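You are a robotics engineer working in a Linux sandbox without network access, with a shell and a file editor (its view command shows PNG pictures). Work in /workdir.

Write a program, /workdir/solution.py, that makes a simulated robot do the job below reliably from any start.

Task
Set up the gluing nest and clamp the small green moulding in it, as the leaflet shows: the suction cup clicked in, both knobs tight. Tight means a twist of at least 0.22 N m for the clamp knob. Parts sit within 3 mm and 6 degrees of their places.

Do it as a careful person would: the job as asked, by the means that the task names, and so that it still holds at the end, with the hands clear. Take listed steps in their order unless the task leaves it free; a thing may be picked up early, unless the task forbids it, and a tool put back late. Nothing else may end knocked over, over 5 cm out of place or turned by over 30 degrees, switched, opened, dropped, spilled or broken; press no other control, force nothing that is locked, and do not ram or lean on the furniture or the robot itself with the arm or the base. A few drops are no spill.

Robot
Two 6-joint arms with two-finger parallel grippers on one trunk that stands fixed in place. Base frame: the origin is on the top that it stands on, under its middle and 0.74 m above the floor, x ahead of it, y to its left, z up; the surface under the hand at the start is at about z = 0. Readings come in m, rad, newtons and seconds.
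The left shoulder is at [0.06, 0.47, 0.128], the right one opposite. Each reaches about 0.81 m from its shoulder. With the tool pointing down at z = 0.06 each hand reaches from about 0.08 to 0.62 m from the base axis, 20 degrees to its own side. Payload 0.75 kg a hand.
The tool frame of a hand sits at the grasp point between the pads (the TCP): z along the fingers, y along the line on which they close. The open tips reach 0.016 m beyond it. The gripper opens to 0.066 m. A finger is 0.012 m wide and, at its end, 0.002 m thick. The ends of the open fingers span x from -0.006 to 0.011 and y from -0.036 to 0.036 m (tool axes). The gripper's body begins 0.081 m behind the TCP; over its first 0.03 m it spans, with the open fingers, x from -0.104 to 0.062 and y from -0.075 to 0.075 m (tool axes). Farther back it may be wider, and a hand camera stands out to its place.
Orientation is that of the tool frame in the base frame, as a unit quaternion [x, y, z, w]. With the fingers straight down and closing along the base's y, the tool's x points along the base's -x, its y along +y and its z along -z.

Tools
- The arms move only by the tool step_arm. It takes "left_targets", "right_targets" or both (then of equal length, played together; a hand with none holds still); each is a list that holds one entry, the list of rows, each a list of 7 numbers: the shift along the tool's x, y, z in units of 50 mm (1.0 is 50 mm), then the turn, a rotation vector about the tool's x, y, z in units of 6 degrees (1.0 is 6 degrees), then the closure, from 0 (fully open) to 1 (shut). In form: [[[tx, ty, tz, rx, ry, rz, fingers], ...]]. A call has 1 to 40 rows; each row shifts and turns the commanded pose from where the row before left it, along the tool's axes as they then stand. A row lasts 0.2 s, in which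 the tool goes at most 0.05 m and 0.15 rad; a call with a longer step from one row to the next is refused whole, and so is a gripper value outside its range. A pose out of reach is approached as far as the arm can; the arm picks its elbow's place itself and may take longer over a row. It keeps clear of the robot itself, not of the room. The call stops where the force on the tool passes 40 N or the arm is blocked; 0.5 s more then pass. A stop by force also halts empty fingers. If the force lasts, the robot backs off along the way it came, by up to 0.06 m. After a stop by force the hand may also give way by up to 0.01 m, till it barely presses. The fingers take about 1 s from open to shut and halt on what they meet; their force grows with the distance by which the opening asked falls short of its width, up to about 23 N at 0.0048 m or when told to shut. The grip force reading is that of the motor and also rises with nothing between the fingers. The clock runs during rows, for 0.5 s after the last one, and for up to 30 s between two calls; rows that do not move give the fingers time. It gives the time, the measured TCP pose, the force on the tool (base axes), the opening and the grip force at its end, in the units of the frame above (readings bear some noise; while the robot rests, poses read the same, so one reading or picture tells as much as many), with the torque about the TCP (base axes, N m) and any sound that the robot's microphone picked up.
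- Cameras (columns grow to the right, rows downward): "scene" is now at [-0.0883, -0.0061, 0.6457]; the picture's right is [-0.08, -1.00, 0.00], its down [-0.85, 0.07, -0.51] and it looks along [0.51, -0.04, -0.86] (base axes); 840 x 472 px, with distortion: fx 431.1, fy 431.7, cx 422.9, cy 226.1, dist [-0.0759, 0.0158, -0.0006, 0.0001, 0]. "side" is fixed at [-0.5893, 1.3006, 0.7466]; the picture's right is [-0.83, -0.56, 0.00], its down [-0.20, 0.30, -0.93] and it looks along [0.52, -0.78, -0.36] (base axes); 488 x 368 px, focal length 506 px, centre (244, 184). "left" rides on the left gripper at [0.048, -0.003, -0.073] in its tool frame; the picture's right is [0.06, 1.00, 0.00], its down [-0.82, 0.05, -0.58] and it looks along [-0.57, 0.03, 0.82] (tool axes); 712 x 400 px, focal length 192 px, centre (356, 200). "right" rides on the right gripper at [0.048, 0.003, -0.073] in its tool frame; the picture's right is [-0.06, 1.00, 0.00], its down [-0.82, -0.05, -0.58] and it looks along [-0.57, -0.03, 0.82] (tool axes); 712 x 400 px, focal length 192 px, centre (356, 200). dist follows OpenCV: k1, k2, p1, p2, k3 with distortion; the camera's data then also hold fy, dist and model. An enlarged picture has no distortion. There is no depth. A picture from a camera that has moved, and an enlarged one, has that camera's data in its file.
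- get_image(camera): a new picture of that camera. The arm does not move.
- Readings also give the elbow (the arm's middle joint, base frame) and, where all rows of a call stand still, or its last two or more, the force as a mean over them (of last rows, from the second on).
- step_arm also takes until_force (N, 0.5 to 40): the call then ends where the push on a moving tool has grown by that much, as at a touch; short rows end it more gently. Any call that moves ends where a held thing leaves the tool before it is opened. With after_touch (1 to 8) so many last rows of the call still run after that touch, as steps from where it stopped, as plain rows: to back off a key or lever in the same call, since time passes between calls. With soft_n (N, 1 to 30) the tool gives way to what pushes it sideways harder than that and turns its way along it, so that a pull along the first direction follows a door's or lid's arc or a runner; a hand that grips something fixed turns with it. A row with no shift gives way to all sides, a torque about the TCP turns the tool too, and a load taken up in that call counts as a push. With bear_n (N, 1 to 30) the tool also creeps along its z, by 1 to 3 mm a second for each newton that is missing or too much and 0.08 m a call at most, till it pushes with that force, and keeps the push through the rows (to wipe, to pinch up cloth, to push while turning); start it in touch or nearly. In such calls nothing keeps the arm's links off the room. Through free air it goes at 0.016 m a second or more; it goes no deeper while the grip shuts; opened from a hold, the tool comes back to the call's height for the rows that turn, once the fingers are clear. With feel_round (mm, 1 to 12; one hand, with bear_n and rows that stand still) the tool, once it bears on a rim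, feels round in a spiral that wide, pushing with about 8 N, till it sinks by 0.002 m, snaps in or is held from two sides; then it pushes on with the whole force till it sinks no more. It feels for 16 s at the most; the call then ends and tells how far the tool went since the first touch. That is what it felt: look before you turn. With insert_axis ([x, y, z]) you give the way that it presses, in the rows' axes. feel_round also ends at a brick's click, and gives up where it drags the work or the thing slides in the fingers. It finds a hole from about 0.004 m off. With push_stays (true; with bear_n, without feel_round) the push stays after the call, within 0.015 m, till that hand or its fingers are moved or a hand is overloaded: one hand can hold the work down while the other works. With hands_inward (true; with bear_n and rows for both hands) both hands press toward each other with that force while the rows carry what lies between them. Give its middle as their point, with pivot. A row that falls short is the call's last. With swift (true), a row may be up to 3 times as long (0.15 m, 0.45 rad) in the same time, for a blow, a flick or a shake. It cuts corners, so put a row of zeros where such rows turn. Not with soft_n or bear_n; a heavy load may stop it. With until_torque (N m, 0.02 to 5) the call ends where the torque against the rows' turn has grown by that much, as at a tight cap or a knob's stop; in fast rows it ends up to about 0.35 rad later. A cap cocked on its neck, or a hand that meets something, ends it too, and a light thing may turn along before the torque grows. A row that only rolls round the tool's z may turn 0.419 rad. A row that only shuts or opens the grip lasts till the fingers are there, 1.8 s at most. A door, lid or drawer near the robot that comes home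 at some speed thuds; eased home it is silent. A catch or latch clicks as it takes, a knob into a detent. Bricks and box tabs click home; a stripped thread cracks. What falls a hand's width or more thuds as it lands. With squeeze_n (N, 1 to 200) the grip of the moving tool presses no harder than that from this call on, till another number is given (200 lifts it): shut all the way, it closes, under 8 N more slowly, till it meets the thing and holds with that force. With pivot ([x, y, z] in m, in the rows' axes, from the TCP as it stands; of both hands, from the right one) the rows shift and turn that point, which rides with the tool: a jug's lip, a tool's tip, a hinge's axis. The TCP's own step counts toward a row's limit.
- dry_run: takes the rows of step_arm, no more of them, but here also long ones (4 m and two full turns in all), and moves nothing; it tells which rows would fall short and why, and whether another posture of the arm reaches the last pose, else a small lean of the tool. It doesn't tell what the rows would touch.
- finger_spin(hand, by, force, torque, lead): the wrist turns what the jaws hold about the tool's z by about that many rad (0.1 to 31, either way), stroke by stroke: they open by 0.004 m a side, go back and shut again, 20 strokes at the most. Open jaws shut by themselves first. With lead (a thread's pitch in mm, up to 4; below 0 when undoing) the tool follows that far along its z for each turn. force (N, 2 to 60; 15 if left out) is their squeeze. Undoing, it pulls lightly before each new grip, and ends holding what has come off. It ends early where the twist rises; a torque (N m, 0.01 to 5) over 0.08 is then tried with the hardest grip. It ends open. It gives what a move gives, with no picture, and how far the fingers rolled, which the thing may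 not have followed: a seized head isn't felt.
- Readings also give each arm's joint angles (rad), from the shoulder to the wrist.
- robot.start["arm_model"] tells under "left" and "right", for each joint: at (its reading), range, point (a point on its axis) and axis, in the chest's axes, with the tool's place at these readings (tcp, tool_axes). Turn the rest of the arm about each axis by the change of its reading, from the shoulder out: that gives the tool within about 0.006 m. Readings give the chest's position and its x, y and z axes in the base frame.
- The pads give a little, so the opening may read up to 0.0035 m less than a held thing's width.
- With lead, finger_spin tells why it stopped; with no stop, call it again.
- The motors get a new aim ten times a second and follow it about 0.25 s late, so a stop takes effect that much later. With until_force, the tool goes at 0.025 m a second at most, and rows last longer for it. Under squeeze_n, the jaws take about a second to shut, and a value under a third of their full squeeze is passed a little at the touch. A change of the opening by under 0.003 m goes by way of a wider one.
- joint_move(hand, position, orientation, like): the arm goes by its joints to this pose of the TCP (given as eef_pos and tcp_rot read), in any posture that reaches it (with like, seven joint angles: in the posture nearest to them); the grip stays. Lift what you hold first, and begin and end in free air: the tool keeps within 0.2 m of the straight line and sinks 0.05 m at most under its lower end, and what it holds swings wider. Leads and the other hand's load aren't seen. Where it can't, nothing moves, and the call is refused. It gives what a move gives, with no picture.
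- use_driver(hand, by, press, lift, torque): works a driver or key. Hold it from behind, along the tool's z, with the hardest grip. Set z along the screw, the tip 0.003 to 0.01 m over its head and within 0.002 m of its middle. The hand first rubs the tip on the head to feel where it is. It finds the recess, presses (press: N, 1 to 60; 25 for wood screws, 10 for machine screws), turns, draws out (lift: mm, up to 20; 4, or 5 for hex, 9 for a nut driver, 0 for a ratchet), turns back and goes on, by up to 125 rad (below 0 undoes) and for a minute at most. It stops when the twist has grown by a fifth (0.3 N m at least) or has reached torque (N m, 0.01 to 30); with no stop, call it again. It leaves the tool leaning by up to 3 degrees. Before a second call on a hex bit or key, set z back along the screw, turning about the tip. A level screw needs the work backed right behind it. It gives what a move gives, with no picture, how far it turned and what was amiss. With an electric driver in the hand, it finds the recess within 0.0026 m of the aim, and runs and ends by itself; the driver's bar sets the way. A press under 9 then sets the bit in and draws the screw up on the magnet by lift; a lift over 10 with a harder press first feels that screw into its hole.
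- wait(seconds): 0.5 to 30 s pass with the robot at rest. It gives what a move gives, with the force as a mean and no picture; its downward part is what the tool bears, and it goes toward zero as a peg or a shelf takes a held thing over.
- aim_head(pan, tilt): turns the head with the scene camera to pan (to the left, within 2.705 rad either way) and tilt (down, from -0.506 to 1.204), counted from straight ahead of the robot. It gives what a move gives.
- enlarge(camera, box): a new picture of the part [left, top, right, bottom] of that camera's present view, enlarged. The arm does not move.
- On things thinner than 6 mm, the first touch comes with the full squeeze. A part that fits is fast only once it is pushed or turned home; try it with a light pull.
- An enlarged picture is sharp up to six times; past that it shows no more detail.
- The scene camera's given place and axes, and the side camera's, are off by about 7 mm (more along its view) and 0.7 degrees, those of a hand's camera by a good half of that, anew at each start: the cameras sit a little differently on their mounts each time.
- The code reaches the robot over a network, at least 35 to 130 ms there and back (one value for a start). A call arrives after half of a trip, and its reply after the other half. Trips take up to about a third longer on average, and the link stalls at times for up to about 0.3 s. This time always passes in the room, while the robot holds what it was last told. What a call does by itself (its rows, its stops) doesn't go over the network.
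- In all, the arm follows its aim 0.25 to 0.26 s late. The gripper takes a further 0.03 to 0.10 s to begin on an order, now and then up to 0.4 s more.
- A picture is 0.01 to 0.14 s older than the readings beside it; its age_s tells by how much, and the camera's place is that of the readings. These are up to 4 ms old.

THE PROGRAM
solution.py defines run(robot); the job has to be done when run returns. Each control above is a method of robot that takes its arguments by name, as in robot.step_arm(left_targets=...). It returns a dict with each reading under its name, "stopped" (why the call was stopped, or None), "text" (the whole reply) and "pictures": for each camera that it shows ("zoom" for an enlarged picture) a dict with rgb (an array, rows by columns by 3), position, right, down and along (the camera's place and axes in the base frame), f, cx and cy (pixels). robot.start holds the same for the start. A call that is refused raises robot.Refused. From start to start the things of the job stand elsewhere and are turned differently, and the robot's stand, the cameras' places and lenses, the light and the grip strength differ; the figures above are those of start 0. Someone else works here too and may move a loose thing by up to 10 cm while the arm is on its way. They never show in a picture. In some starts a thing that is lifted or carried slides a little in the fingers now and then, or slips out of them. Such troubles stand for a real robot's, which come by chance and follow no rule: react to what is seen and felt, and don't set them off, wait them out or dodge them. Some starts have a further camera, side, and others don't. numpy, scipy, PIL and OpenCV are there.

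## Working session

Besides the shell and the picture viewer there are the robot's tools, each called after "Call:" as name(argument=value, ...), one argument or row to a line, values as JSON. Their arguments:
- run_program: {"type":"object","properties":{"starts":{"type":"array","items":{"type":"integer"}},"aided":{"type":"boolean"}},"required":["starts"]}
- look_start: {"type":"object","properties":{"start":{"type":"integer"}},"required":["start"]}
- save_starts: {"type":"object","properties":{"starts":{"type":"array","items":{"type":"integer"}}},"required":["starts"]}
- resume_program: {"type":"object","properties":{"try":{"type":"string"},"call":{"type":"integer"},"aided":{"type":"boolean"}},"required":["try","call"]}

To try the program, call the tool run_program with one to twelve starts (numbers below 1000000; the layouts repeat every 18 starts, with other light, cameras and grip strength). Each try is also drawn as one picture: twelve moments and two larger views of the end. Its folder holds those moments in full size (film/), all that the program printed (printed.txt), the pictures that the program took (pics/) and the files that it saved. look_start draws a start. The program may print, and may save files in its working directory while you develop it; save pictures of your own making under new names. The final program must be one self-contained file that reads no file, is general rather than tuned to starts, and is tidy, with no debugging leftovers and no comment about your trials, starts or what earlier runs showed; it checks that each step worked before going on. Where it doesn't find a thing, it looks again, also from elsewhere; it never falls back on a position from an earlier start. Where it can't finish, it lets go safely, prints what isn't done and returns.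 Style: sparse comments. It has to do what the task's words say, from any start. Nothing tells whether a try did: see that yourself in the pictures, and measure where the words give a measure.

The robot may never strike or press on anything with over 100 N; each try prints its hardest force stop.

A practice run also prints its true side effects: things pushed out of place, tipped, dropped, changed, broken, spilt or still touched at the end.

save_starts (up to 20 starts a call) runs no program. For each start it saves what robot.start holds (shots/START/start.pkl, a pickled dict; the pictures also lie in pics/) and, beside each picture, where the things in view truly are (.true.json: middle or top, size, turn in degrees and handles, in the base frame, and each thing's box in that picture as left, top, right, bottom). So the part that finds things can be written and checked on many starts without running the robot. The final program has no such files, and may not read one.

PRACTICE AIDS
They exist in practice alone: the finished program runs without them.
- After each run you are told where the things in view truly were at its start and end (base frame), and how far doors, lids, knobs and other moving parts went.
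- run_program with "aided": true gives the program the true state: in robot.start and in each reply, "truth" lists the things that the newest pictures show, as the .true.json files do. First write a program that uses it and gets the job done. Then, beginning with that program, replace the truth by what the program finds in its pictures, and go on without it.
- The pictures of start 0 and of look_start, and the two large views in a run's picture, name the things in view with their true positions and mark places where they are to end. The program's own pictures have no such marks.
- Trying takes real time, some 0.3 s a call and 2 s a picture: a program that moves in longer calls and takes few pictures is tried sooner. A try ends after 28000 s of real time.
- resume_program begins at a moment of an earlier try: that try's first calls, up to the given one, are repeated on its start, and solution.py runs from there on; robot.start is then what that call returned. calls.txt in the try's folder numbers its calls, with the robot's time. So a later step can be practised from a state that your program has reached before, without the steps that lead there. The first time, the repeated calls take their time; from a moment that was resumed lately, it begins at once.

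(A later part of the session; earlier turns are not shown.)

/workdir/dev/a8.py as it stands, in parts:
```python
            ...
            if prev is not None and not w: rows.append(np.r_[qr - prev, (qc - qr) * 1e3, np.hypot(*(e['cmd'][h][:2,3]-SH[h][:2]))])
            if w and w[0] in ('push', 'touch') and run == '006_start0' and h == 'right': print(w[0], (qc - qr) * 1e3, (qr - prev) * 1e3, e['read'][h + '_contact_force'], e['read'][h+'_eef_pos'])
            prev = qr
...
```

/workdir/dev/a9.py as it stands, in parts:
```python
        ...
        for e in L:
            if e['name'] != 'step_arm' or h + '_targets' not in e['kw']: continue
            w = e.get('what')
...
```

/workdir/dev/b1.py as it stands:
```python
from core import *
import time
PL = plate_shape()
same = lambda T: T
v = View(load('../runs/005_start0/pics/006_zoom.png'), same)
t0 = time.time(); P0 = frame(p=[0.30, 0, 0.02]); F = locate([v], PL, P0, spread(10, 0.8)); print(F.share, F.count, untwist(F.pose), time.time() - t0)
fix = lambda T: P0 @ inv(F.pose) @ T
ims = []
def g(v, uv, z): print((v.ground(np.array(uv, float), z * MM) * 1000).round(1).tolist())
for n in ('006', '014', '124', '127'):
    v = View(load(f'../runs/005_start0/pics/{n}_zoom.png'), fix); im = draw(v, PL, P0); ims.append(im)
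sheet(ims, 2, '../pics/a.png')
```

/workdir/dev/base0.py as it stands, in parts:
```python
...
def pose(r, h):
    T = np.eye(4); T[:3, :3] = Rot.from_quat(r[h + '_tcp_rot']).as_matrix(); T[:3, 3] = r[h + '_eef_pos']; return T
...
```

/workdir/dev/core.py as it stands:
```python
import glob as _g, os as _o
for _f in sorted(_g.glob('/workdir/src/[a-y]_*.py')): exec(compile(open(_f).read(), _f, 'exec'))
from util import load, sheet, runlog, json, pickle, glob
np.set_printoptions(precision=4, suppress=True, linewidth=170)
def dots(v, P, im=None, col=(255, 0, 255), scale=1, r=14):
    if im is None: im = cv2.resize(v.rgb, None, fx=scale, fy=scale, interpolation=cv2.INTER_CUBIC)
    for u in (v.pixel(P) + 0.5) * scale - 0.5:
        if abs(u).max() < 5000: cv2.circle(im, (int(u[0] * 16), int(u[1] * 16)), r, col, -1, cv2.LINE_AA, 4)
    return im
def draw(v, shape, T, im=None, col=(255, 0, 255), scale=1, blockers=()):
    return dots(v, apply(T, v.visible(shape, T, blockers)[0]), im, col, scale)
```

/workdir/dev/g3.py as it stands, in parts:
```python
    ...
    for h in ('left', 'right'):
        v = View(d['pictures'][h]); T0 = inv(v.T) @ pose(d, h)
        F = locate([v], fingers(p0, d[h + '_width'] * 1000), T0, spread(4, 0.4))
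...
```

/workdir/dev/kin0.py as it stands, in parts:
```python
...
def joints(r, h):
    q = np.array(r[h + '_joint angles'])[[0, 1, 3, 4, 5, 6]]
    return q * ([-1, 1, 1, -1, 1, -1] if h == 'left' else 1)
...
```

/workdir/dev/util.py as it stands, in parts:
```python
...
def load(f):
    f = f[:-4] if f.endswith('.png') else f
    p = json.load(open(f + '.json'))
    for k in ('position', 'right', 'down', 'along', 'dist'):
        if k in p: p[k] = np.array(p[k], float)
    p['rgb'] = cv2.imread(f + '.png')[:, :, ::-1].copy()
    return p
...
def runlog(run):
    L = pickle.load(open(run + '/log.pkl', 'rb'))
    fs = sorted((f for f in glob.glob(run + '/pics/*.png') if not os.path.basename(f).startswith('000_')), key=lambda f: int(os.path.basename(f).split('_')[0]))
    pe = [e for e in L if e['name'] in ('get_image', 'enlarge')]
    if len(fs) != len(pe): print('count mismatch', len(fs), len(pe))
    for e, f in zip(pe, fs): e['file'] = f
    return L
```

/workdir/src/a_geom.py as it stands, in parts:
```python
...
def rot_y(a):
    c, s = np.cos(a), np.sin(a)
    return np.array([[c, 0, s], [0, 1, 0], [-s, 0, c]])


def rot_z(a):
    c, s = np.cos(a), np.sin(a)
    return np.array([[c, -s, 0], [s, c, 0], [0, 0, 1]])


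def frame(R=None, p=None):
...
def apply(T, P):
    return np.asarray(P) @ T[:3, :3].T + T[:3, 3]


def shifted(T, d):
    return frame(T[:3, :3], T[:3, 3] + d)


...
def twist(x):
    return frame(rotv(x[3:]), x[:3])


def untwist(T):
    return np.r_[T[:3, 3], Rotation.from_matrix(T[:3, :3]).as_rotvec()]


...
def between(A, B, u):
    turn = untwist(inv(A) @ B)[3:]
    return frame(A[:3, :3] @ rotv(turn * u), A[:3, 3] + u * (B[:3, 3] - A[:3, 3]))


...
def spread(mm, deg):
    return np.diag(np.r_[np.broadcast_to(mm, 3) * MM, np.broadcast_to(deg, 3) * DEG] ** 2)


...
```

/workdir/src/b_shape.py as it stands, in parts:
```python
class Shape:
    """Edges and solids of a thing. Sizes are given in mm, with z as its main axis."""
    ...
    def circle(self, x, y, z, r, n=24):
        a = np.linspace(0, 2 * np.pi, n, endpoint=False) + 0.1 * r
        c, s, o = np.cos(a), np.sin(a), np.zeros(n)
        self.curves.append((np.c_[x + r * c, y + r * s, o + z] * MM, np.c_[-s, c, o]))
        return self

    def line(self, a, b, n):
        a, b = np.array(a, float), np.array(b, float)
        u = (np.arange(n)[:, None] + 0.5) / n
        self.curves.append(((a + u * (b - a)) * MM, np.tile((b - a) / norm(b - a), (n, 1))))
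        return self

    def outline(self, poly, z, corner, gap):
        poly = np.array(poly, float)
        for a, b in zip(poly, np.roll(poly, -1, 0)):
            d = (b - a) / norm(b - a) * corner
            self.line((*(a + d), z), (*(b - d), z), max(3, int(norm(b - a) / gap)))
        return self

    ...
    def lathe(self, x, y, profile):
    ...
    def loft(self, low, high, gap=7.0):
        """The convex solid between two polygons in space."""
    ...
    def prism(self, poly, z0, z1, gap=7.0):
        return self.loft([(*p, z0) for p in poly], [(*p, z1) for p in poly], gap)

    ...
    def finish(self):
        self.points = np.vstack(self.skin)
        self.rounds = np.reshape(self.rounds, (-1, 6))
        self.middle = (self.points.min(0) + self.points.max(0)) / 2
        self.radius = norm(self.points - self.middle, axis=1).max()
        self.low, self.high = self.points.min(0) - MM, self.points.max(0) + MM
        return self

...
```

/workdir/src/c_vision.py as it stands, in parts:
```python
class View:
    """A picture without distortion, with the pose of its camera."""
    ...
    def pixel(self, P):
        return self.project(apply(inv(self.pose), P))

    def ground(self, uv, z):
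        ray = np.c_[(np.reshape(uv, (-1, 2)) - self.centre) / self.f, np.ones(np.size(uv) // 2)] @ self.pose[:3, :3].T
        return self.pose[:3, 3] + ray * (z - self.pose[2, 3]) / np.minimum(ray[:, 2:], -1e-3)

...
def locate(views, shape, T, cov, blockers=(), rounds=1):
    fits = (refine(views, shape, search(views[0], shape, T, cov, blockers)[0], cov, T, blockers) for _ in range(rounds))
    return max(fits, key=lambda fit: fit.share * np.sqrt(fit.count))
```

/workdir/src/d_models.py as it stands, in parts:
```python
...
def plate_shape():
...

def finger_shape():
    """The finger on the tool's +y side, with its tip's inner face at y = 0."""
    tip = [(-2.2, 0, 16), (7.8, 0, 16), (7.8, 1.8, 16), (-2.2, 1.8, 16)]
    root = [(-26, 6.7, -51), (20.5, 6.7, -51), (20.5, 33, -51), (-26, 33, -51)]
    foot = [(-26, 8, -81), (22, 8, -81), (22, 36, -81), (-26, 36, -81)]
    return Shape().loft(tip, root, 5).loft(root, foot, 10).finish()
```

View /workdir/pics/a.png

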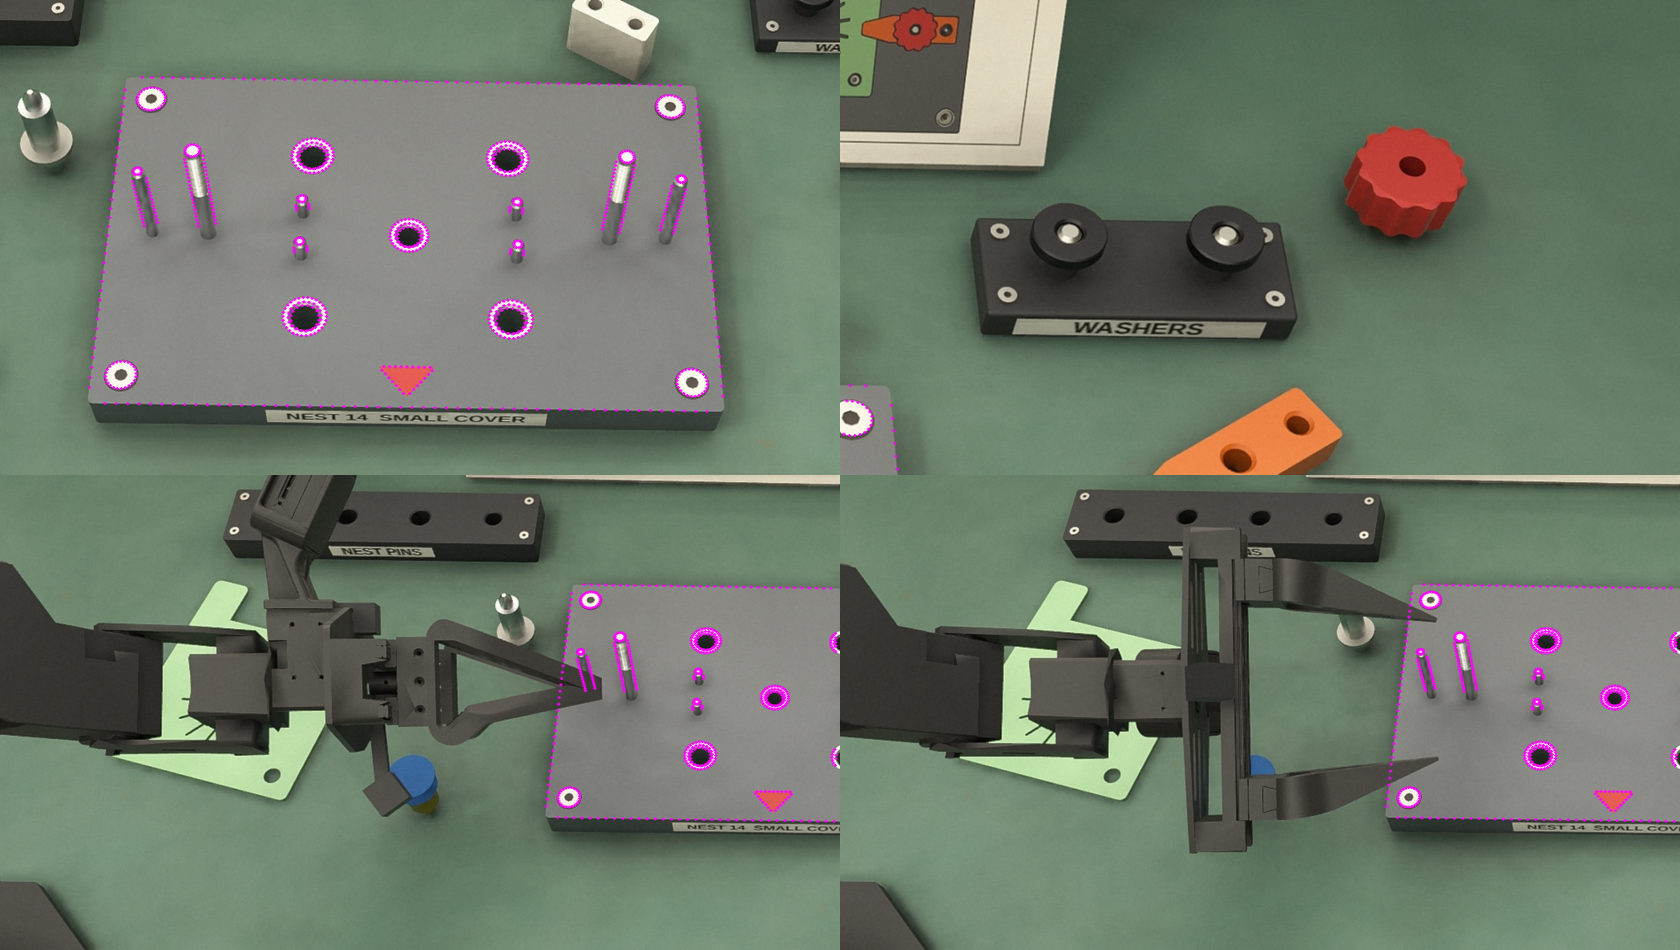

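```bash
cd /workdir/dev; cat >> b1.py <<'EOF'
from base0 import pose
def height(v, top, bottom):
    # top and bottom pixel of a vertical edge standing on the table
    b = v.ground(np.array(bottom, float), 0)[0]; zs = np.arange(0, 60, 0.1)
    d = norm(v.pixel(np.c_[np.tile(b[:2], (len(zs), 1)), zs * MM]) - top, axis=1); return b.round(4), zs[d.argmin()].round(1), d.min().round(1)
v = View(load('../runs/005_start0/pics/006_zoom.png'), fix)
for z in (0, 2, 4, 6): g(v, [(400, 425.5)], z)
v = View(load('../runs/005_start0/pics/014_zoom.png'), fix)
for z in (10, 12, 14): print(z); g(v, [(972-840, 218), (1286-840, 223), (1302-840, 319), (981-840, 315), (1000-840, 231), (1007-840, 295), (1275-840, 299)], z)
g(v, [(1140-840, 336)], 0); g(v, [(1069-840, 234), (1226-840, 236)], 29); g(v, [(1069-840, 234), (1226-840, 236)], 32); g(v, [(1044-840, 170), (0, 168)], 0)
v = View(load('../runs/005_start0/pics/127_zoom.png'), fix)
for z in (16, 20, 24): print(z); g(v, np.array([(1076, 489), (1383, 492), (1380, 546), (1063, 542), (1113, 515), (1187, 516), (1260, 518), (1333, 519), (1084, 496), (1369, 501), (1364, 535), (1074, 531)]) - [840, 475], z)
g(v, [(1300-840, 560-475)], 0)
L = runlog('../runs/005_start0')
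for n, pts in (('124', [(601, 678), (601, 698), (445, 620), (445, 743), (400, 638), (400, 725), (380, 605), (355, 605), (366, 797), (385, 817), (408, 795), (385, 775), (350, 750), (325, 722), (265, 600), (252, 515), (325, 552), (355, 478), (275, 640), (275, 708), (190, 655), (190, 712), (95, 625), (120, 755), (268, 755)]),
               ('127', np.array([(1437, 620), (1438, 759), (1300, 560), (1300, 816), (1245, 530), (1248, 850), (1185, 530), (1190, 852), (1140, 652), (1140, 735), (1030, 660), (1030, 718)]) - [840, 0])):
    e = [e for e in L if e.get('file', '').endswith(n + '_zoom.png')][0]; T = pose(e['read'], 'left'); v = View(load(e['file']), same)
    ray = np.c_[(np.array(pts) - [0, 475] - v.centre) / v.f, np.ones(len(pts))] @ (inv(T) @ v.pose)[:3, :3].T; o = (inv(T) @ v.pose)[:3, 3]
    k = 1 if n == '124' else 0
    for off in (0, np.sign(o[k]) * 0.03):
        print(n, off, [tuple(int(x) for x in p) for p in ((o + ray * (off - o[k]) / ray[:, k:k+1]) * 1000).round(0)])
EOF
python3 b1.py
```

```text
0.9296254256526674 819 [ 0.296   0.0065  0.0191  0.013  -0.0129 -0.0085] 0.16744756698608398
[[215.4, 2.5, 0.0]]
[[214.5, 2.5, 2.0]]
[[213.6, 2.5, 4.0]]
[[212.7, 2.5, 6.0]]
10
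[[460.5, -169.2, 10.0], [460.4, -272.3, 10.0], [421.1, -271.6, 10.0], [420.7, -168.6, 10.0], [455.2, -177.9, 10.0], [428.9, -177.7, 10.0], [429.0, -264.1, 10.0]]
12
[[458.8, -168.7, 12.0], [458.7, -271.5, 12.0], [419.5, -270.7, 12.0], [419.2, -168.0, 12.0], [453.5, -177.3, 12.0], [427.3, -177.1, 12.0], [427.4, -263.2, 12.0]]
14
[[457.1, -168.1, 14.0], [457.0, -270.6, 14.0], [417.9, -269.9, 14.0], [417.6, -167.5, 14.0], [451.9, -176.8, 14.0], [425.8, -176.6, 14.0], [425.8, -262.4, 14.0]]
[[421.0, -222.0, -0.0]]
[[438.6, -194.5, 29.0], [438.8, -244.4, 29.0]]
[[436.1, -193.5, 32.0], [436.3, -243.2, 32.0]]
[[490.1, -198.0, 0.0], [489.6, -129.1, 0.0]]
16
[[465.2, 377.9, 16.0], [466.8, 164.1, 16.0], [419.3, 161.0, 16.0], [418.7, 375.7, 16.0], [442.6, 347.1, 16.0], [442.8, 296.3, 16.0], [442.0, 246.0, 16.0], [442.1, 195.8, 16.0], [459.1, 370.9, 16.0], [458.5, 172.9, 16.0], [428.6, 172.9, 16.0], [428.2, 370.5, 16.0]]
20
[[461.8, 375.5, 20.0], [463.4, 163.1, 20.0], [416.2, 159.9, 20.0], [415.5, 373.3, 20.0], [439.4, 344.9, 20.0], [439.5, 294.5, 20.0], [438.7, 244.5, 20.0], [438.8, 194.6, 20.0], [455.7, 368.5, 20.0], [455.1, 171.8, 20.0], [425.4, 171.8, 20.0], [425.0, 368.1, 20.0]]
24
[[458.4, 373.1, 24.0], [459.9, 162.0, 24.0], [413.1, 158.9, 24.0], [412.4, 370.9, 24.0], [436.1, 342.7, 24.0], [436.2, 292.6, 24.0], [435.4, 242.9, 24.0], [435.5, 193.3, 24.0], [452.3, 366.2, 24.0], [451.7, 170.7, 24.0], [422.2, 170.7, 24.0], [421.9, 365.8, 24.0]]
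[[418.7, 218.8, 0.0]]
124 0 [(-10, 0, 10), (0, 0, 10), (-37, 0, -61), (20, 0, -62), (-29, 0, -82), (11, 0, -82), (-44, 0, -90), (-44, 0, -101), (45, 0, -98), (54, 0, -90), (44, 0, -79), (35, 0, -89), (23, 0, -105), (10, 0, -116), (-46, 0, -141), (-85, 0, -145), (-68, 0, -114), (-102, 0, -100), (-28, 0, -137), (3, 0, -137), (-21, 0, -173), (5, 0, -174), (-35, 0, -212), (24, 0, -203), (25, 0, -141)]
124 -0.03 [(-10, -30, 10), (0, -30, 10), (-35, -30, -58), (19, -30, -59), (-27, -30, -77), (11, -30, -78), (-42, -30, -85), (-42, -30, -96), (42, -30, -93), (51, -30, -85), (42, -30, -75), (33, -30, -84), (22, -30, -99), (9, -30, -109), (-44, -30, -133), (-80, -30, -137), (-65, -30, -108), (-97, -30, -95), (-26, -30, -129), (3, -30, -130), (-20, -30, -164), (4, -30, -164), (-33, -30, -201), (22, -30, -192), (23, -30, -133)]
127 0 [(0, -41, 9), (0, 25, 10), (0, -68, -54), (0, 52, -55), (0, -82, -79), (0, 68, -79), (0, -81, -106), (0, 68, -105), (0, -25, -126), (0, 14, -126), (0, -21, -173), (0, 6, -173)]
127 0.03 [(30, -40, 9), (30, 24, 9), (30, -65, -51), (30, 49, -52), (30, -78, -75), (30, 64, -74), (30, -77, -100), (30, 64, -99), (30, -24, -119), (30, 12, -119), (30, -20, -164), (30, 5, -164)]
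```

```bash
cd /workdir/src; python3 - <<'EOF'
s = open('d_models.py').read()
i = s.index('def finger_shape')
s = s[:i] + '''def stand_shape(depth, width, height, screw):
    poly = [(-depth, -width), (depth, -width), (depth, width), (-depth, width)]
    s = Shape().prism(poly, 0, height, 20).outline(poly, height, 3, 4).outline(poly, 0, 3, 8)
    for x, y in poly:
        s.circle(x - screw * np.sign(x), y - screw * np.sign(y), height + 0.5, 3.3, 12)
    return s


def rack_shape():
    s = stand_shape(24, 107, 20, 9)
    for y in (-73, -23, 27, 77):
        s.circle(0, y, 20, 6.8, 16)
    return s.finish()


def holder_shape():
    s = stand_shape(20, 52, 12, 8)
    for y in (-25, 25):
        s.lathe(0, y, [(7, 12), (7, 24), (3.5, 24), (3.5, 28)]).circle(0, y, 28, 2.7, 12)
    return s.finish()


def leaflet_shape():
    """The leaning card, with the origin in the middle of its foot; the room behind it counts as taken."""
    s = Shape().loft([(0, -210, 0), (200, -210, 0), (200, 210, 0), (0, 210, 0)],
                     [(135, -210, 265), (200, -210, 265), (200, 210, 265), (135, 210, 265)], 60)
    s.line((0, -205, 1), (0, 205, 1), 60)
    for y in (-210, 210):
        s.line((2, y, 4), (70, y, 137), 30)
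    return s.finish()


def finger_shape(side):
    """A finger in the tool frame, with the jaws shut."""
    sections = [(-2.2, 7.8, 0, 1.8, 16), (-22, 18.5, 5.6, 28, -40), (-30, 29, 7, 30, -55), (-24, 22, 7, 32, -81)]
    rings = [[(a, side * c, z), (b, side * c, z), (b, side * d, z), (a, side * d, z)] for a, b, c, d, z in sections]
    s = Shape().loft(rings[0], rings[1], 5).loft(rings[1], rings[2], 10).loft(rings[2], rings[3], 12)
    s.halo = 0.7 * MM
    return s.finish()


def palm_shape():
    s = Shape().box(-38, 32, -75, 75, -115, -81, 12).box(-38, 32, -26, 26, -215, -115, 20).box(41, 63, -13, 13, -94, -72, 10)
    mount = [(-60, -108), (-96, -92), (-107, -120), (-77, -142), (-38, -137)]
    s.loft([(x, -23, z) for x, z in mount], [(x, 23, z) for x, z in mount], 12)
    s.halo = 2 * MM
    return s.finish()


def fingertip_edges(opening):
    s = Shape()
    for side in (1, -1):
        y = opening / MM / 2
        s.line((-1.2, side * y, 16), (6.8, side * y, 16), 8)
        for corner, slope, length in (((7.8, y + 1.8), (0.19, 0.47), 30), ((-2.2, y), (-0.355, 0.1), 45)):
            a, d = np.array([corner[0], side * corner[1], 16]), np.array([slope[0], side * slope[1], -1])
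            s.line(a + d, a + d * length, 20)
    return s.box(0, 1, 0, 1, -90, -89).finish()


PLATE, RACK, HOLDER, LEAFLET, PALM = plate_shape(), rack_shape(), holder_shape(), leaflet_shape(), palm_shape()
FINGERS = {side: finger_shape(side) for side in (1, -1)}
POST = Shape().lathe(0, 0, [(60, 0), (60, 40), (30, 40), (30, 700)]).finish()
ARM_BASE = Shape().lathe(0, 0, [(108, 0), (108, 25), (75, 25), (75, 130)]).finish()
PINCH = np.array([2.8, 0, 13]) * MM
FULL_OPENING = 66 * MM
'''
open('d_models.py', 'w').write(s)
EOF
cat > e_arm.py <<'EOF'


# The arms. "Read" joints are the motors'; true poses come from them through the fitted errors.

UPPER_ARM, FOREARM, HAND, CRANK = 0.30585, 0.30, 0.1997, 0.1959
JOINT_LOW = np.array([-2.6, -1.7, 0.5, -1.9, 0.3, -2.95])
JOINT_HIGH = np.array([2.6, 1.15, 2.95, 1.9, 2.12, 2.95])
ERROR_SIZES = np.r_[np.array([12, 12, 5]) * MM, np.array([0.5, 0.5, 1.2]) * DEG,
                    np.array([0.6, 0.4, 0.3, 2.7, 1.5, 3.5]) * DEG, np.array([3, 3, 4]) * MM, np.full(3, 0.25 * DEG)]
PLAY = np.array([2.5, 15, 8, 4, 4, 3.5]) * 1e-3


class Trouble(Exception):
    """A step went wrong; it may be tried again."""


class Arm:
    def __init__(self, robot, name):
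        self.robot, self.name, self.side = robot, name, 1 if name == 'left' else -1
        self.shoulder = np.array([0.06, 0.47 * self.side, 0.128])
        self.errors, self.cov = np.zeros(18), np.diag(ERROR_SIZES ** 2)
        self.sightings, self.tip_fit = [], None
        self.play, self.slack = PLAY.copy(), np.zeros(6)
        self.take(robot.start)
        self.command, self.closure = self.q.copy(), 0.0
        self.lens = inv(self.forward(self.q)) @ View(robot.start['pictures'][name], lambda T: T).read

    def links(self, q):
        turn = rot_z(q[0])
        elbow = self.shoulder + turn @ rot_y(q[1] + CRANK)[:, 2] * UPPER_ARM
        fore = turn @ rot_y(q[1] + q[2])
        return elbow, elbow + fore[:, 2] * FOREARM, fore @ rot_z(q[3]) @ rot_y(q[4]) @ rot_z(q[5])

    def forward(self, q):
        _, wrist, R = self.links(q)
        return frame(R, wrist + R[:, 2] * HAND)

    def inverse(self, T):
        w = T[:3, 3] - T[:3, 2] * HAND - self.shoulder
        bend = np.arccos(np.clip((w @ w - UPPER_ARM ** 2 - FOREARM ** 2) / (2 * UPPER_ARM * FOREARM), -1, 1))
        waist = np.arctan2(w[1], w[0])
        lean = np.arctan2(np.hypot(w[0], w[1]), w[2]) - np.arctan2(FOREARM * np.sin(bend), UPPER_ARM + FOREARM * np.cos(bend))
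        M = (rot_z(waist) @ rot_y(lean + bend)).T @ T[:3, :3]
        return np.array([waist, lean - CRANK, bend + CRANK, np.arctan2(M[1, 2], M[0, 2]),
                         np.arccos(np.clip(M[2, 2], -1, 1)), np.arctan2(M[2, 1], -M[2, 0])])

    def true_pose(self, q, errors=None):
        e = self.errors if errors is None else errors
        return shifted(twist(e[:6]) @ shifted(self.forward(q + e[6:12]), -self.shoulder), self.shoulder)

    def joints_for(self, T):
        e = self.errors
        return self.inverse(shifted(inv(twist(e[:6])) @ shifted(T, -self.shoulder), self.shoulder)) - e[6:12]

    def camera_pose(self, q, errors=None):
        e = self.errors if errors is None else errors
        return self.true_pose(q, e) @ self.lens @ twist(e[12:])

    @staticmethod
    def allows(q):
        return bool(((q > JOINT_LOW) & (q < JOINT_HIGH)).all())

    @property
    def pose(self):
        return self.true_pose(self.q)

    def take(self, reply):
        q = np.array(reply[self.name + '_joint angles'])[[0, 1, 3, 4, 5, 6]] * [-self.side, 1, 1, -self.side, 1, -self.side]
        p = self.forward(q)[:3, 3]
        J = np.array([self.forward(q + d)[:3, 3] - p for d in np.eye(6) * 1e-5]).T / 1e-5
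        self.q = q + J.T @ np.linalg.solve(J @ J.T + 0.05 * np.eye(3), np.array(reply[self.name + '_eef_pos']) - p)
        self.width = reply[self.name + '_width']
        self.force = np.array(reply[self.name + '_contact_force'])

    def blockers(self, pose=None):
        pose = self.pose if pose is None else pose
        return [(FINGERS[side], pose @ frame(p=[0, side * self.width / 2, 0])) for side in (1, -1)]

    # Calibration

    def look(self, centre=None, radius=None):
        """A picture from the hand's camera, enlarged round a point if one is given."""
        def mount(read):
            return self.camera_pose(self.inverse(read @ inv(self.lens)))

        if centre is None:
            return View(self.robot.get_image(camera=self.name)['pictures'][self.name], mount)
        picture = self.robot.start['pictures'][self.name]
        x, y, z = apply(inv(self.camera_pose(self.q)), centre)
        z = max(z, 0.04)
        uv = picture['f'] * np.array([x, y]) / z + [picture['cx'], picture['cy']]
        box = zoom_box(uv, picture['f'] * radius * norm([x, y, z]) / z ** 2, picture)
        return View(self.robot.enlarge(camera=self.name, box=box)['pictures']['zoom'], mount)

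    def camera_spread(self, T):
        """How unsure the pose T is as seen from the hand's camera."""
        seen = inv(self.camera_pose(self.q)) @ T
        J = np.array([untwist(inv(seen) @ inv(self.camera_pose(self.q, self.errors + d)) @ T) for d in np.eye(18) * 1e-5]).T / 1e-5
        return J @ self.cov @ J.T

    def learn_fingertips(self):
        view = self.look(apply(self.pose, [0, 0, 0.004]), 0.03)
        fit = locate([view], fingertip_edges(self.width), self.pose, spread(4, 0.4), rounds=2)
        if fit.share > 0.6:
            self.tip_fit = inv(view.pose) @ fit.pose, weights(fit.info, 0.3, 0.3)
        return fit.share > 0.6

    def learn_plate(self, plate, blockers):
        view = self.look()
        cov = self.camera_spread(plate) + spread(0.7, 0.15)
        fit = locate([view], PLATE, plate, cov, blockers + self.blockers(), rounds=1 if len(self.sightings) > 3 else 3)
        if fit.share < 0.55 or fit.count < 100:
            return None
        q = self.inverse(view.read @ inv(self.lens))
        self.sightings.append((q, inv(view.pose) @ fit.pose, weights(fit.info, 0.25, 0.06)))
        self.fit_errors(plate)
        view.pose = self.camera_pose(q)
        return view

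    def fit_errors(self, plate):
        def misfits(e):
            rows = [W @ untwist(inv(seen) @ inv(self.camera_pose(q, e)) @ plate) for q, seen, W in self.sightings]
            if self.tip_fit:
                rows.append(self.tip_fit[1] @ untwist(inv(self.tip_fit[0]) @ inv(self.lens @ twist(e[12:]))))
            return np.array(rows)

        for k in range(3 if len(self.sightings) < 7 else 1):
            r = misfits(self.errors)
            J = np.array([(misfits(self.errors + d) - r).ravel() for d in np.eye(18) * 1e-6]).T / 1e-6
            trust = np.repeat(1 / (1 + (r ** 2).sum(1) / 25), 6) if k or len(self.sightings) >= 7 else np.ones(r.size)
            self.cov = np.linalg.inv(J.T @ (J * trust[:, None]) + np.diag(ERROR_SIZES ** -2))
            self.errors = self.errors - self.cov @ (J.T @ (r.ravel() * trust) + self.errors / ERROR_SIZES ** 2)

    # Motion

    def send(self, commands, rest=0, **options):
        """Runs through commanded joint angles, a row each or more, and returns the last reply."""
        rows, last = [], self.forward(self.command)
        for goal in map(self.forward, commands):
            step, start = untwist(inv(last) @ goal), last
            n = int(max(norm(step[:3]) / 0.049, norm(step[3:]) / 0.148)) + 1
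            for k in range(1, n + 1):
                T = between(start, goal, k / n)
                row = untwist(inv(last) @ T) / np.repeat([0.05, 6 * DEG], 3)
                rows.append([*map(float, row), self.closure])
                last = T
        rows += [[0.0] * 6 + [self.closure]] * rest
        self.command = np.array(commands[-1]) if len(commands) else self.command
        for part in np.array_split(np.array(rows), (len(rows) + 39) // 40):
            reply = self.robot.step_arm(**{self.name + '_targets': [part.tolist()]}, **options)
            self.take(reply)
            if reply['stopped']:
                self.command, self.slack = self.q.copy(), np.zeros(6)
                break
        return reply

    def run(self, path, rest=0, free=True):
        """Follows read joint angles. Each joint's aim is led by its play, on the side towards which it moves."""
        start, slack, old_slack = self.q.copy(), self.slack.copy(), self.slack
        middle = self.command - start - slack * self.play
        at, commands = start, []
        for q in path:
            moves = np.abs(q - at) > 0.4e-3
            slack = np.where(moves, np.sign(q - at), slack)
            if not commands and np.abs((slack - old_slack) * self.play).max() > 4e-3:
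                commands += [at + middle + (0.9 * slack + 0.1 * old_slack) * self.play] * 2
            at = np.where(moves, q, at)
            commands.append(at + middle + slack * self.play)
        reply = self.send(commands, rest)
        if reply['stopped']:
            raise Trouble('the %s arm was stopped: %s' % (self.name, reply['stopped']))
        if free:
            reversed_ = (slack * old_slack < -0.5) & (np.abs(at - start) < 0.06)
            self.play = np.clip(self.play + 0.3 * reversed_ * slack * (at - self.q), 0.3 * PLAY, 2.2 * PLAY)
        self.slack = slack

    def line_to(self, T, step):
        start = self.pose
        d = untwist(inv(start) @ T)
        n = int(max(norm(d[:3]) / step, norm(d[3:]) / (8 * step))) + 1
        path = [self.joints_for(between(start, T, k / n)) for k in range(1, n + 1)]
        if not all(((q > JOINT_LOW - 0.07) & (q < JOINT_HIGH + 0.07)).all() for q in path):
            raise Trouble('out of the %s arm\'s reach' % self.name)
        return path

    def glide(self, T, step=12 * MM, rest=1, free=True):
        self.run(self.line_to(T, step), rest, free)

    def miss(self, T, point=PINCH):
        """Sideways, upward and angular error of a point that rides with the tool."""
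        d = apply(self.pose, point) - apply(T, point)
        return norm(d[:2]), d[2], norm(untwist(inv(T) @ self.pose)[3:])

    def settle(self, T, point=PINCH, side=0.5 * MM, height=1 * MM, step=12 * MM):
        for _ in range(6):
            a, b, c = self.miss(T, point)
            if a < side and abs(b) < height and c < 0.5 * DEG:
                return
            self.glide(T, step)

    def jaws(self, opening, rest=2, **options):
        self.closure = float(np.clip(1 - opening / FULL_OPENING, 0, 1))
        self.send([], rest, **options)

    def jump(self, T):
        """Goes to a pose by the robot's own joint move."""
        q = self.joints_for(T)
        read = self.forward(q)
        self.take(self.robot.joint_move(hand=self.name, position=read[:3, 3].tolist(),
                                        orientation=Rotation.from_matrix(read[:3, :3]).as_quat().tolist()))
        self.command, self.slack = q, np.clip((q - self.q) / self.play, -1, 1)


def weights(info, mm, deg):
    """The root of an information matrix, with a floor under the errors."""
    return np.linalg.cholesky(np.linalg.inv(np.linalg.inv(info + np.eye(6)) + spread(mm, deg))).T


def zoom_box(uv, radius, picture):
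    height, width = picture['rgb'].shape[:2]
    half = np.clip(radius, height / 12, height / 2) * np.array([width / height, 1])
    centre = np.clip(uv, half, [width, height] - half)
    return [int(round(c)) for c in (*(centre - half), *(centre + half))]
EOF
cd ../dev; cat > b2.py <<'EOF'
from core import *
same = lambda T: T
out = []
for s in range(36):
    d = pickle.load(open(f'../shots/{s}/start.pkl', 'rb'))
    class R: start = d
    for h in ('left', 'right'):
        a = Arm(R, h); v = View(d['pictures'][h], same)
        F = locate([v], fingertip_edges(a.width), a.pose, spread(4, 0.4), rounds=2)
        out.append(np.r_[untwist(inv(a.pose) @ F.pose) * [1e3,1e3,1e3,57,57,57], F.share, a.lens[:3,3]*1e3, (a.q - a.inverse(frame(Rotation.from_quat(d[h+'_tcp_rot']).as_matrix(), d[h+'_eef_pos'])))*1e3])
out = np.array(out); print(out.mean(0).round(2), '\n', out.std(0).round(2), out[:,6].min())
EOF
python3 b2.py; cat g3.py | head -0; python3 g3.py 2>&1 | head -8
```

```text
[  0.61  -0.23   0.24  -0.    -0.02   0.01   0.99  47.8   -0.02 -72.98  -0.05   0.72  -1.09  -0.02   1.22   0.31] 
 [3.05 2.32 3.87 0.17 0.17 0.23 0.02 0.53 2.98 0.27 0.49 1.27 2.14 0.97 1.74 0.91] 0.9375
[[ 0.0598 -0.8172 -0.5732  0.0478]
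 [ 0.9982  0.0472  0.0369 -0.002 ]
 [-0.0031 -0.5744  0.8186 -0.0735]]
[ 3.256   1.1556 -2.0793] [-0.2146  0.038   0.1348] {'dy': -0.054, 'hx': 5.053, 't': 1.673, 'a1': 0.191, 'b1': 0.47, 'a2': 0.354, 'b2': 0.101} 0.16056175466023387
[[ 0.0627 -0.8169 -0.5733  0.0479]
 [ 0.998   0.0505  0.0372 -0.004 ]
 [-0.0014 -0.5745  0.8185 -0.073 ]]
[ 5.2034  2.6918 -8.3274] [-0.1429  0.0048 -0.2479] {'dy': 0.013, 'hx': 4.992, 't': 1.952, 'a1': 0.189, 'b1': 0.466, 'a2': 0.356, 'b2': 0.101} 0.2652023178053803
```

```bash
cd /workdir/dev; cat > b3.py <<'EOF'
from core import *
from base0 import pose
same = lambda T: T
d = pickle.load(open(f'../shots/0/start.pkl', 'rb'))
class R: start = d
A = {h: Arm(R, h) for h in ('left', 'right')}
def raw(r, h):
    s = A[h].side; return np.array(r[h + '_joint angles'])[[0, 1, 3, 4, 5, 6]] * [-s, 1, 1, -s, 1, -s]
for run in ('006_start0', '006_start9'):
  L = runlog('../runs/' + run)
  for h in A:
    E = []; X = []; X2 = []
    for e in L:
        if e['name'] == 'step_arm' and h + '_targets' in e['kw']:
            T = A[h].forward(raw(e['read'], h)); P = pose(e['read'], h)
            E.append(np.r_[(P[:3, 3] - T[:3, 3]) * 1e3, untwist(inv(T) @ P)[3:] * 1e3])
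        if e['name'] == 'get_image' and e['kw']['camera'] == h and e['what'][0] == 'cal':
            v = View(load(e['file']), same); X.append(untwist(inv(A[h].lens) @ inv(pose(e['read'], h)) @ v.read) * 1e3); X2.append(untwist(inv(A[h].lens) @ inv(A[h].forward(raw(e['read'], h))) @ v.read) * 1e3)
    print(run, h, np.mean(E, 0).round(2), np.std(E, 0).round(2)); print('   lens via pose', np.mean(X, 0).round(2), np.std(X, 0).round(2)); print('   lens via joints', np.mean(X2, 0).round(2), np.std(X2, 0).round(2))
X = []; Y = []
for s in range(36):
    d = pickle.load(open(f'../shots/{s}/start.pkl', 'rb')); h = 'left'
    v = View(d['pictures'][h], same); X.append(untwist(inv(pose(d, h)) @ v.read) * 1e3)
    m = d['arm_model'][h]; Y.append(np.r_[(raw(d, h) - np.array(m['at'])[[0,1,3,4,5,6]] * [-1,1,1,-1,1,-1]) * 1e3, (np.array(d[h + '_eef_pos']) - A[h].forward(np.array(m['at'])[[0,1,3,4,5,6]] * [-1,1,1,-1,1,-1])[:3,3]) * 1e3])
print(np.mean(X, 0), np.std(X, 0)); print(np.mean(Y, 0), np.std(Y, 0))
EOF
python3 b3.py
```

```text
006_start0 left [ 0.08 -0.01 -0.05  0.14 -0.85 -0.73] [0.26 0.22 0.31 1.04 0.9  1.04]
   lens via pose [-0.3  -0.84 -0.6   3.67 -0.55  1.6 ] [0.44 0.61 0.47 1.51 0.57 0.76]
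   lens via joints [-0.28 -0.97 -0.48  3.18 -0.72  1.28] [0.36 0.6  0.5  1.99 1.08 1.1 ]
006_start0 right [ 0.05  0.04 -0.02  0.08 -0.97  1.02] [0.33 0.24 0.31 1.25 1.16 1.  ]
   lens via pose [-0.45  0.03  0.16  1.05 -1.68 -1.64] [0.31 0.19 0.19 1.28 1.58 1.31]
   lens via joints [-0.36 -0.03  0.24  0.14 -1.89 -1.1 ] [0.21 0.3  0.22 0.97 1.13 1.23]
006_start9 left [ 0.09  0.02 -0.04  0.22 -0.69 -0.8 ] [0.27 0.22 0.27 1.01 1.05 1.08]
   lens via pose [-0.51 -0.37 -0.16  2.4  -2.12  2.28] [0.42 0.35 0.31 1.09 1.07 0.93]
   lens via joints [-0.55 -0.52 -0.1   1.82 -1.98  1.62] [0.53 0.32 0.29 1.07 1.1  0.68]
006_start9 right [ 0.04  0.06  0.05 -0.29 -0.72  0.82] [0.23 0.22 0.34 1.1  1.12 1.09]
   lens via pose [-0.76  0.01  0.3   2.93 -2.39 -1.97] [0.24 0.16 0.2  1.35 0.6  1.19]
   lens via joints [-0.7  -0.11  0.35  2.53 -2.87 -1.1 ] [0.25 0.29 0.32 1.55 0.8  1.06]
[  47.7892   -2.9478  -73.03   -490.2839 -461.4546 1459.5164] [0.6538 0.6457 0.2053 1.2576 1.5837 0.9424]
[-0.0372  0.0008  0.065  -0.0431  0.0564  0.0353  0.08    0.073   0.0025] [0.6003 0.5917 0.6039 0.5226 0.541  0.602  0.1187 0.1499 0.1215]
```

```bash
cd /workdir/dev; cat > b4.py <<'EOF'
from core import *
import time
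D = pickle.load(open('cal.pkl','rb'))
for (run, h), L in D.items():
    d = pickle.load(open(f'../shots/{run[-1]}/start.pkl', 'rb'))
    class R: start = d
    for mode in ('camera', 'reading'):
        a = Arm(R, h); plate = frame(p=np.r_[L[0][5][:2], 0.02]); t0 = time.time()
        for tag, Tr, Tc, Tp, cov, c in L:
            q = a.inverse(Tr) if mode == 'reading' else a.inverse(Tc @ inv(a.lens))
            a.sightings.append((q, Tp, weights(np.linalg.inv(cov), 0.25, 0.06))); a.fit_errors(plate)
        E = []
        for q, Tp, W in a.sightings:
            A = a.camera_pose(q) @ Tp @ inv(plate); p = a.true_pose(q)[:3, 3]; E.append(np.r_[(apply(A, p) - p) * 1e3, untwist(A)[3:] / DEG])
        print(run[-6:], h, mode.ljust(8), np.std(E, 0).round(2), (a.errors * np.repeat([1e3, 57, 57, 57, 1e3, 57], 3)).round(1), round(time.time() - t0, 1))
EOF
python3 b4.py
```

```text
start0 left camera   [0.22 0.12 0.22 0.04 0.06 0.03] [ 6.1  0.6  0.4 -0.1 -0.4  0.4  0.1  0.4  0.1 -1.7 -1.3 -0.3 -0.  -1.   1.8  0.2 -0.1 -0.1] 0.5
start0 left reading  [0.21 0.15 0.14 0.05 0.06 0.06] [ 6.8  1.1  0.3  0.2 -0.3  0.4  0.1  0.1  0.2 -1.6 -1.2 -0.2 -1.  -1.7  1.2  0.4 -0.1 -0.1] 0.6
start0 right camera   [0.11 0.14 0.11 0.03 0.03 0.02] [ 6.1  0.7  0.8 -0.2  0.4  0.5  0.1 -0.3 -0.1 -1.8 -0.8  3.1  0.6  1.4 -3.6 -0.1  0.   0. ] 0.7
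start0 right reading  [0.14 0.12 0.1  0.05 0.07 0.06] [ 6.4  0.8 -0.3 -0.1  0.2  0.5  0.1 -0.2 -0.2 -1.7 -0.8  3.1 -0.   1.5 -3.8  0.1 -0.1 -0. ] 0.6
start1 left camera   [0.27 0.14 0.24 0.04 0.06 0.03] [10.2  0.   0.   0.1  0.1 -0.2 -0.1  0.  -0.2  0.7  0.1 -1.9 -3.9 -1.9  2.5 -0.1 -0.2 -0.1] 0.6
start1 left reading  [0.26 0.19 0.22 0.05 0.08 0.05] [ 9.4 -0.2  0.3  0.   0.  -0.2 -0.1  0.1 -0.1  0.8 -0.  -1.9 -3.8 -1.3  3.   0.  -0.2 -0.1] 0.6
start1 right camera   [0.22 0.26 0.25 0.06 0.06 0.03] [14.   3.5 -0.4 -0.3  0.4  0.9  0.2 -0.4  0.  -3.6  1.2  2.4  1.4 -0.1  1.4  0.2  0.4  0.3] 0.5
start1 right reading  [0.16 0.27 0.19 0.08 0.06 0.06] [13.7  3.6 -0.5 -0.3  0.4  0.9  0.2 -0.4  0.  -3.6  1.2  2.3  1.6 -0.1  1.5  0.3  0.4  0.3] 0.6
start9 left camera   [0.22 0.22 0.29 0.07 0.07 0.04] [14.   3.7 -0.1 -0.4  0.4  0.5  0.1 -0.3  0.1 -2.6  1.3  5.9  1.9  0.4 -1.5 -0.3 -0.4 -0.3] 0.6
start9 left reading  [0.23 0.2  0.28 0.08 0.08 0.06] [14.9  3.6 -0.3 -0.4  0.4  0.5  0.1 -0.3  0.1 -2.6  1.2  5.9  2.3 -0.1 -2.  -0.2 -0.4 -0.2] 0.7
start9 right camera   [0.22 0.12 0.12 0.02 0.05 0.02] [ 6.   2.1 -0.5 -0.1 -0.1  0.6  0.2  0.2 -0.2 -2.4 -0.8  2.  -1.9 -1.6 -5.1 -0.1 -0.2 -0.1] 0.6
start9 right reading  [0.21 0.11 0.15 0.05 0.05 0.05] [ 6.2  2.3 -0.2 -0.1 -0.2  0.6  0.2  0.3 -0.3 -2.4 -0.8  1.9 -2.2 -1.6 -5.1  0.1 -0.2 -0.1] 0.6
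```

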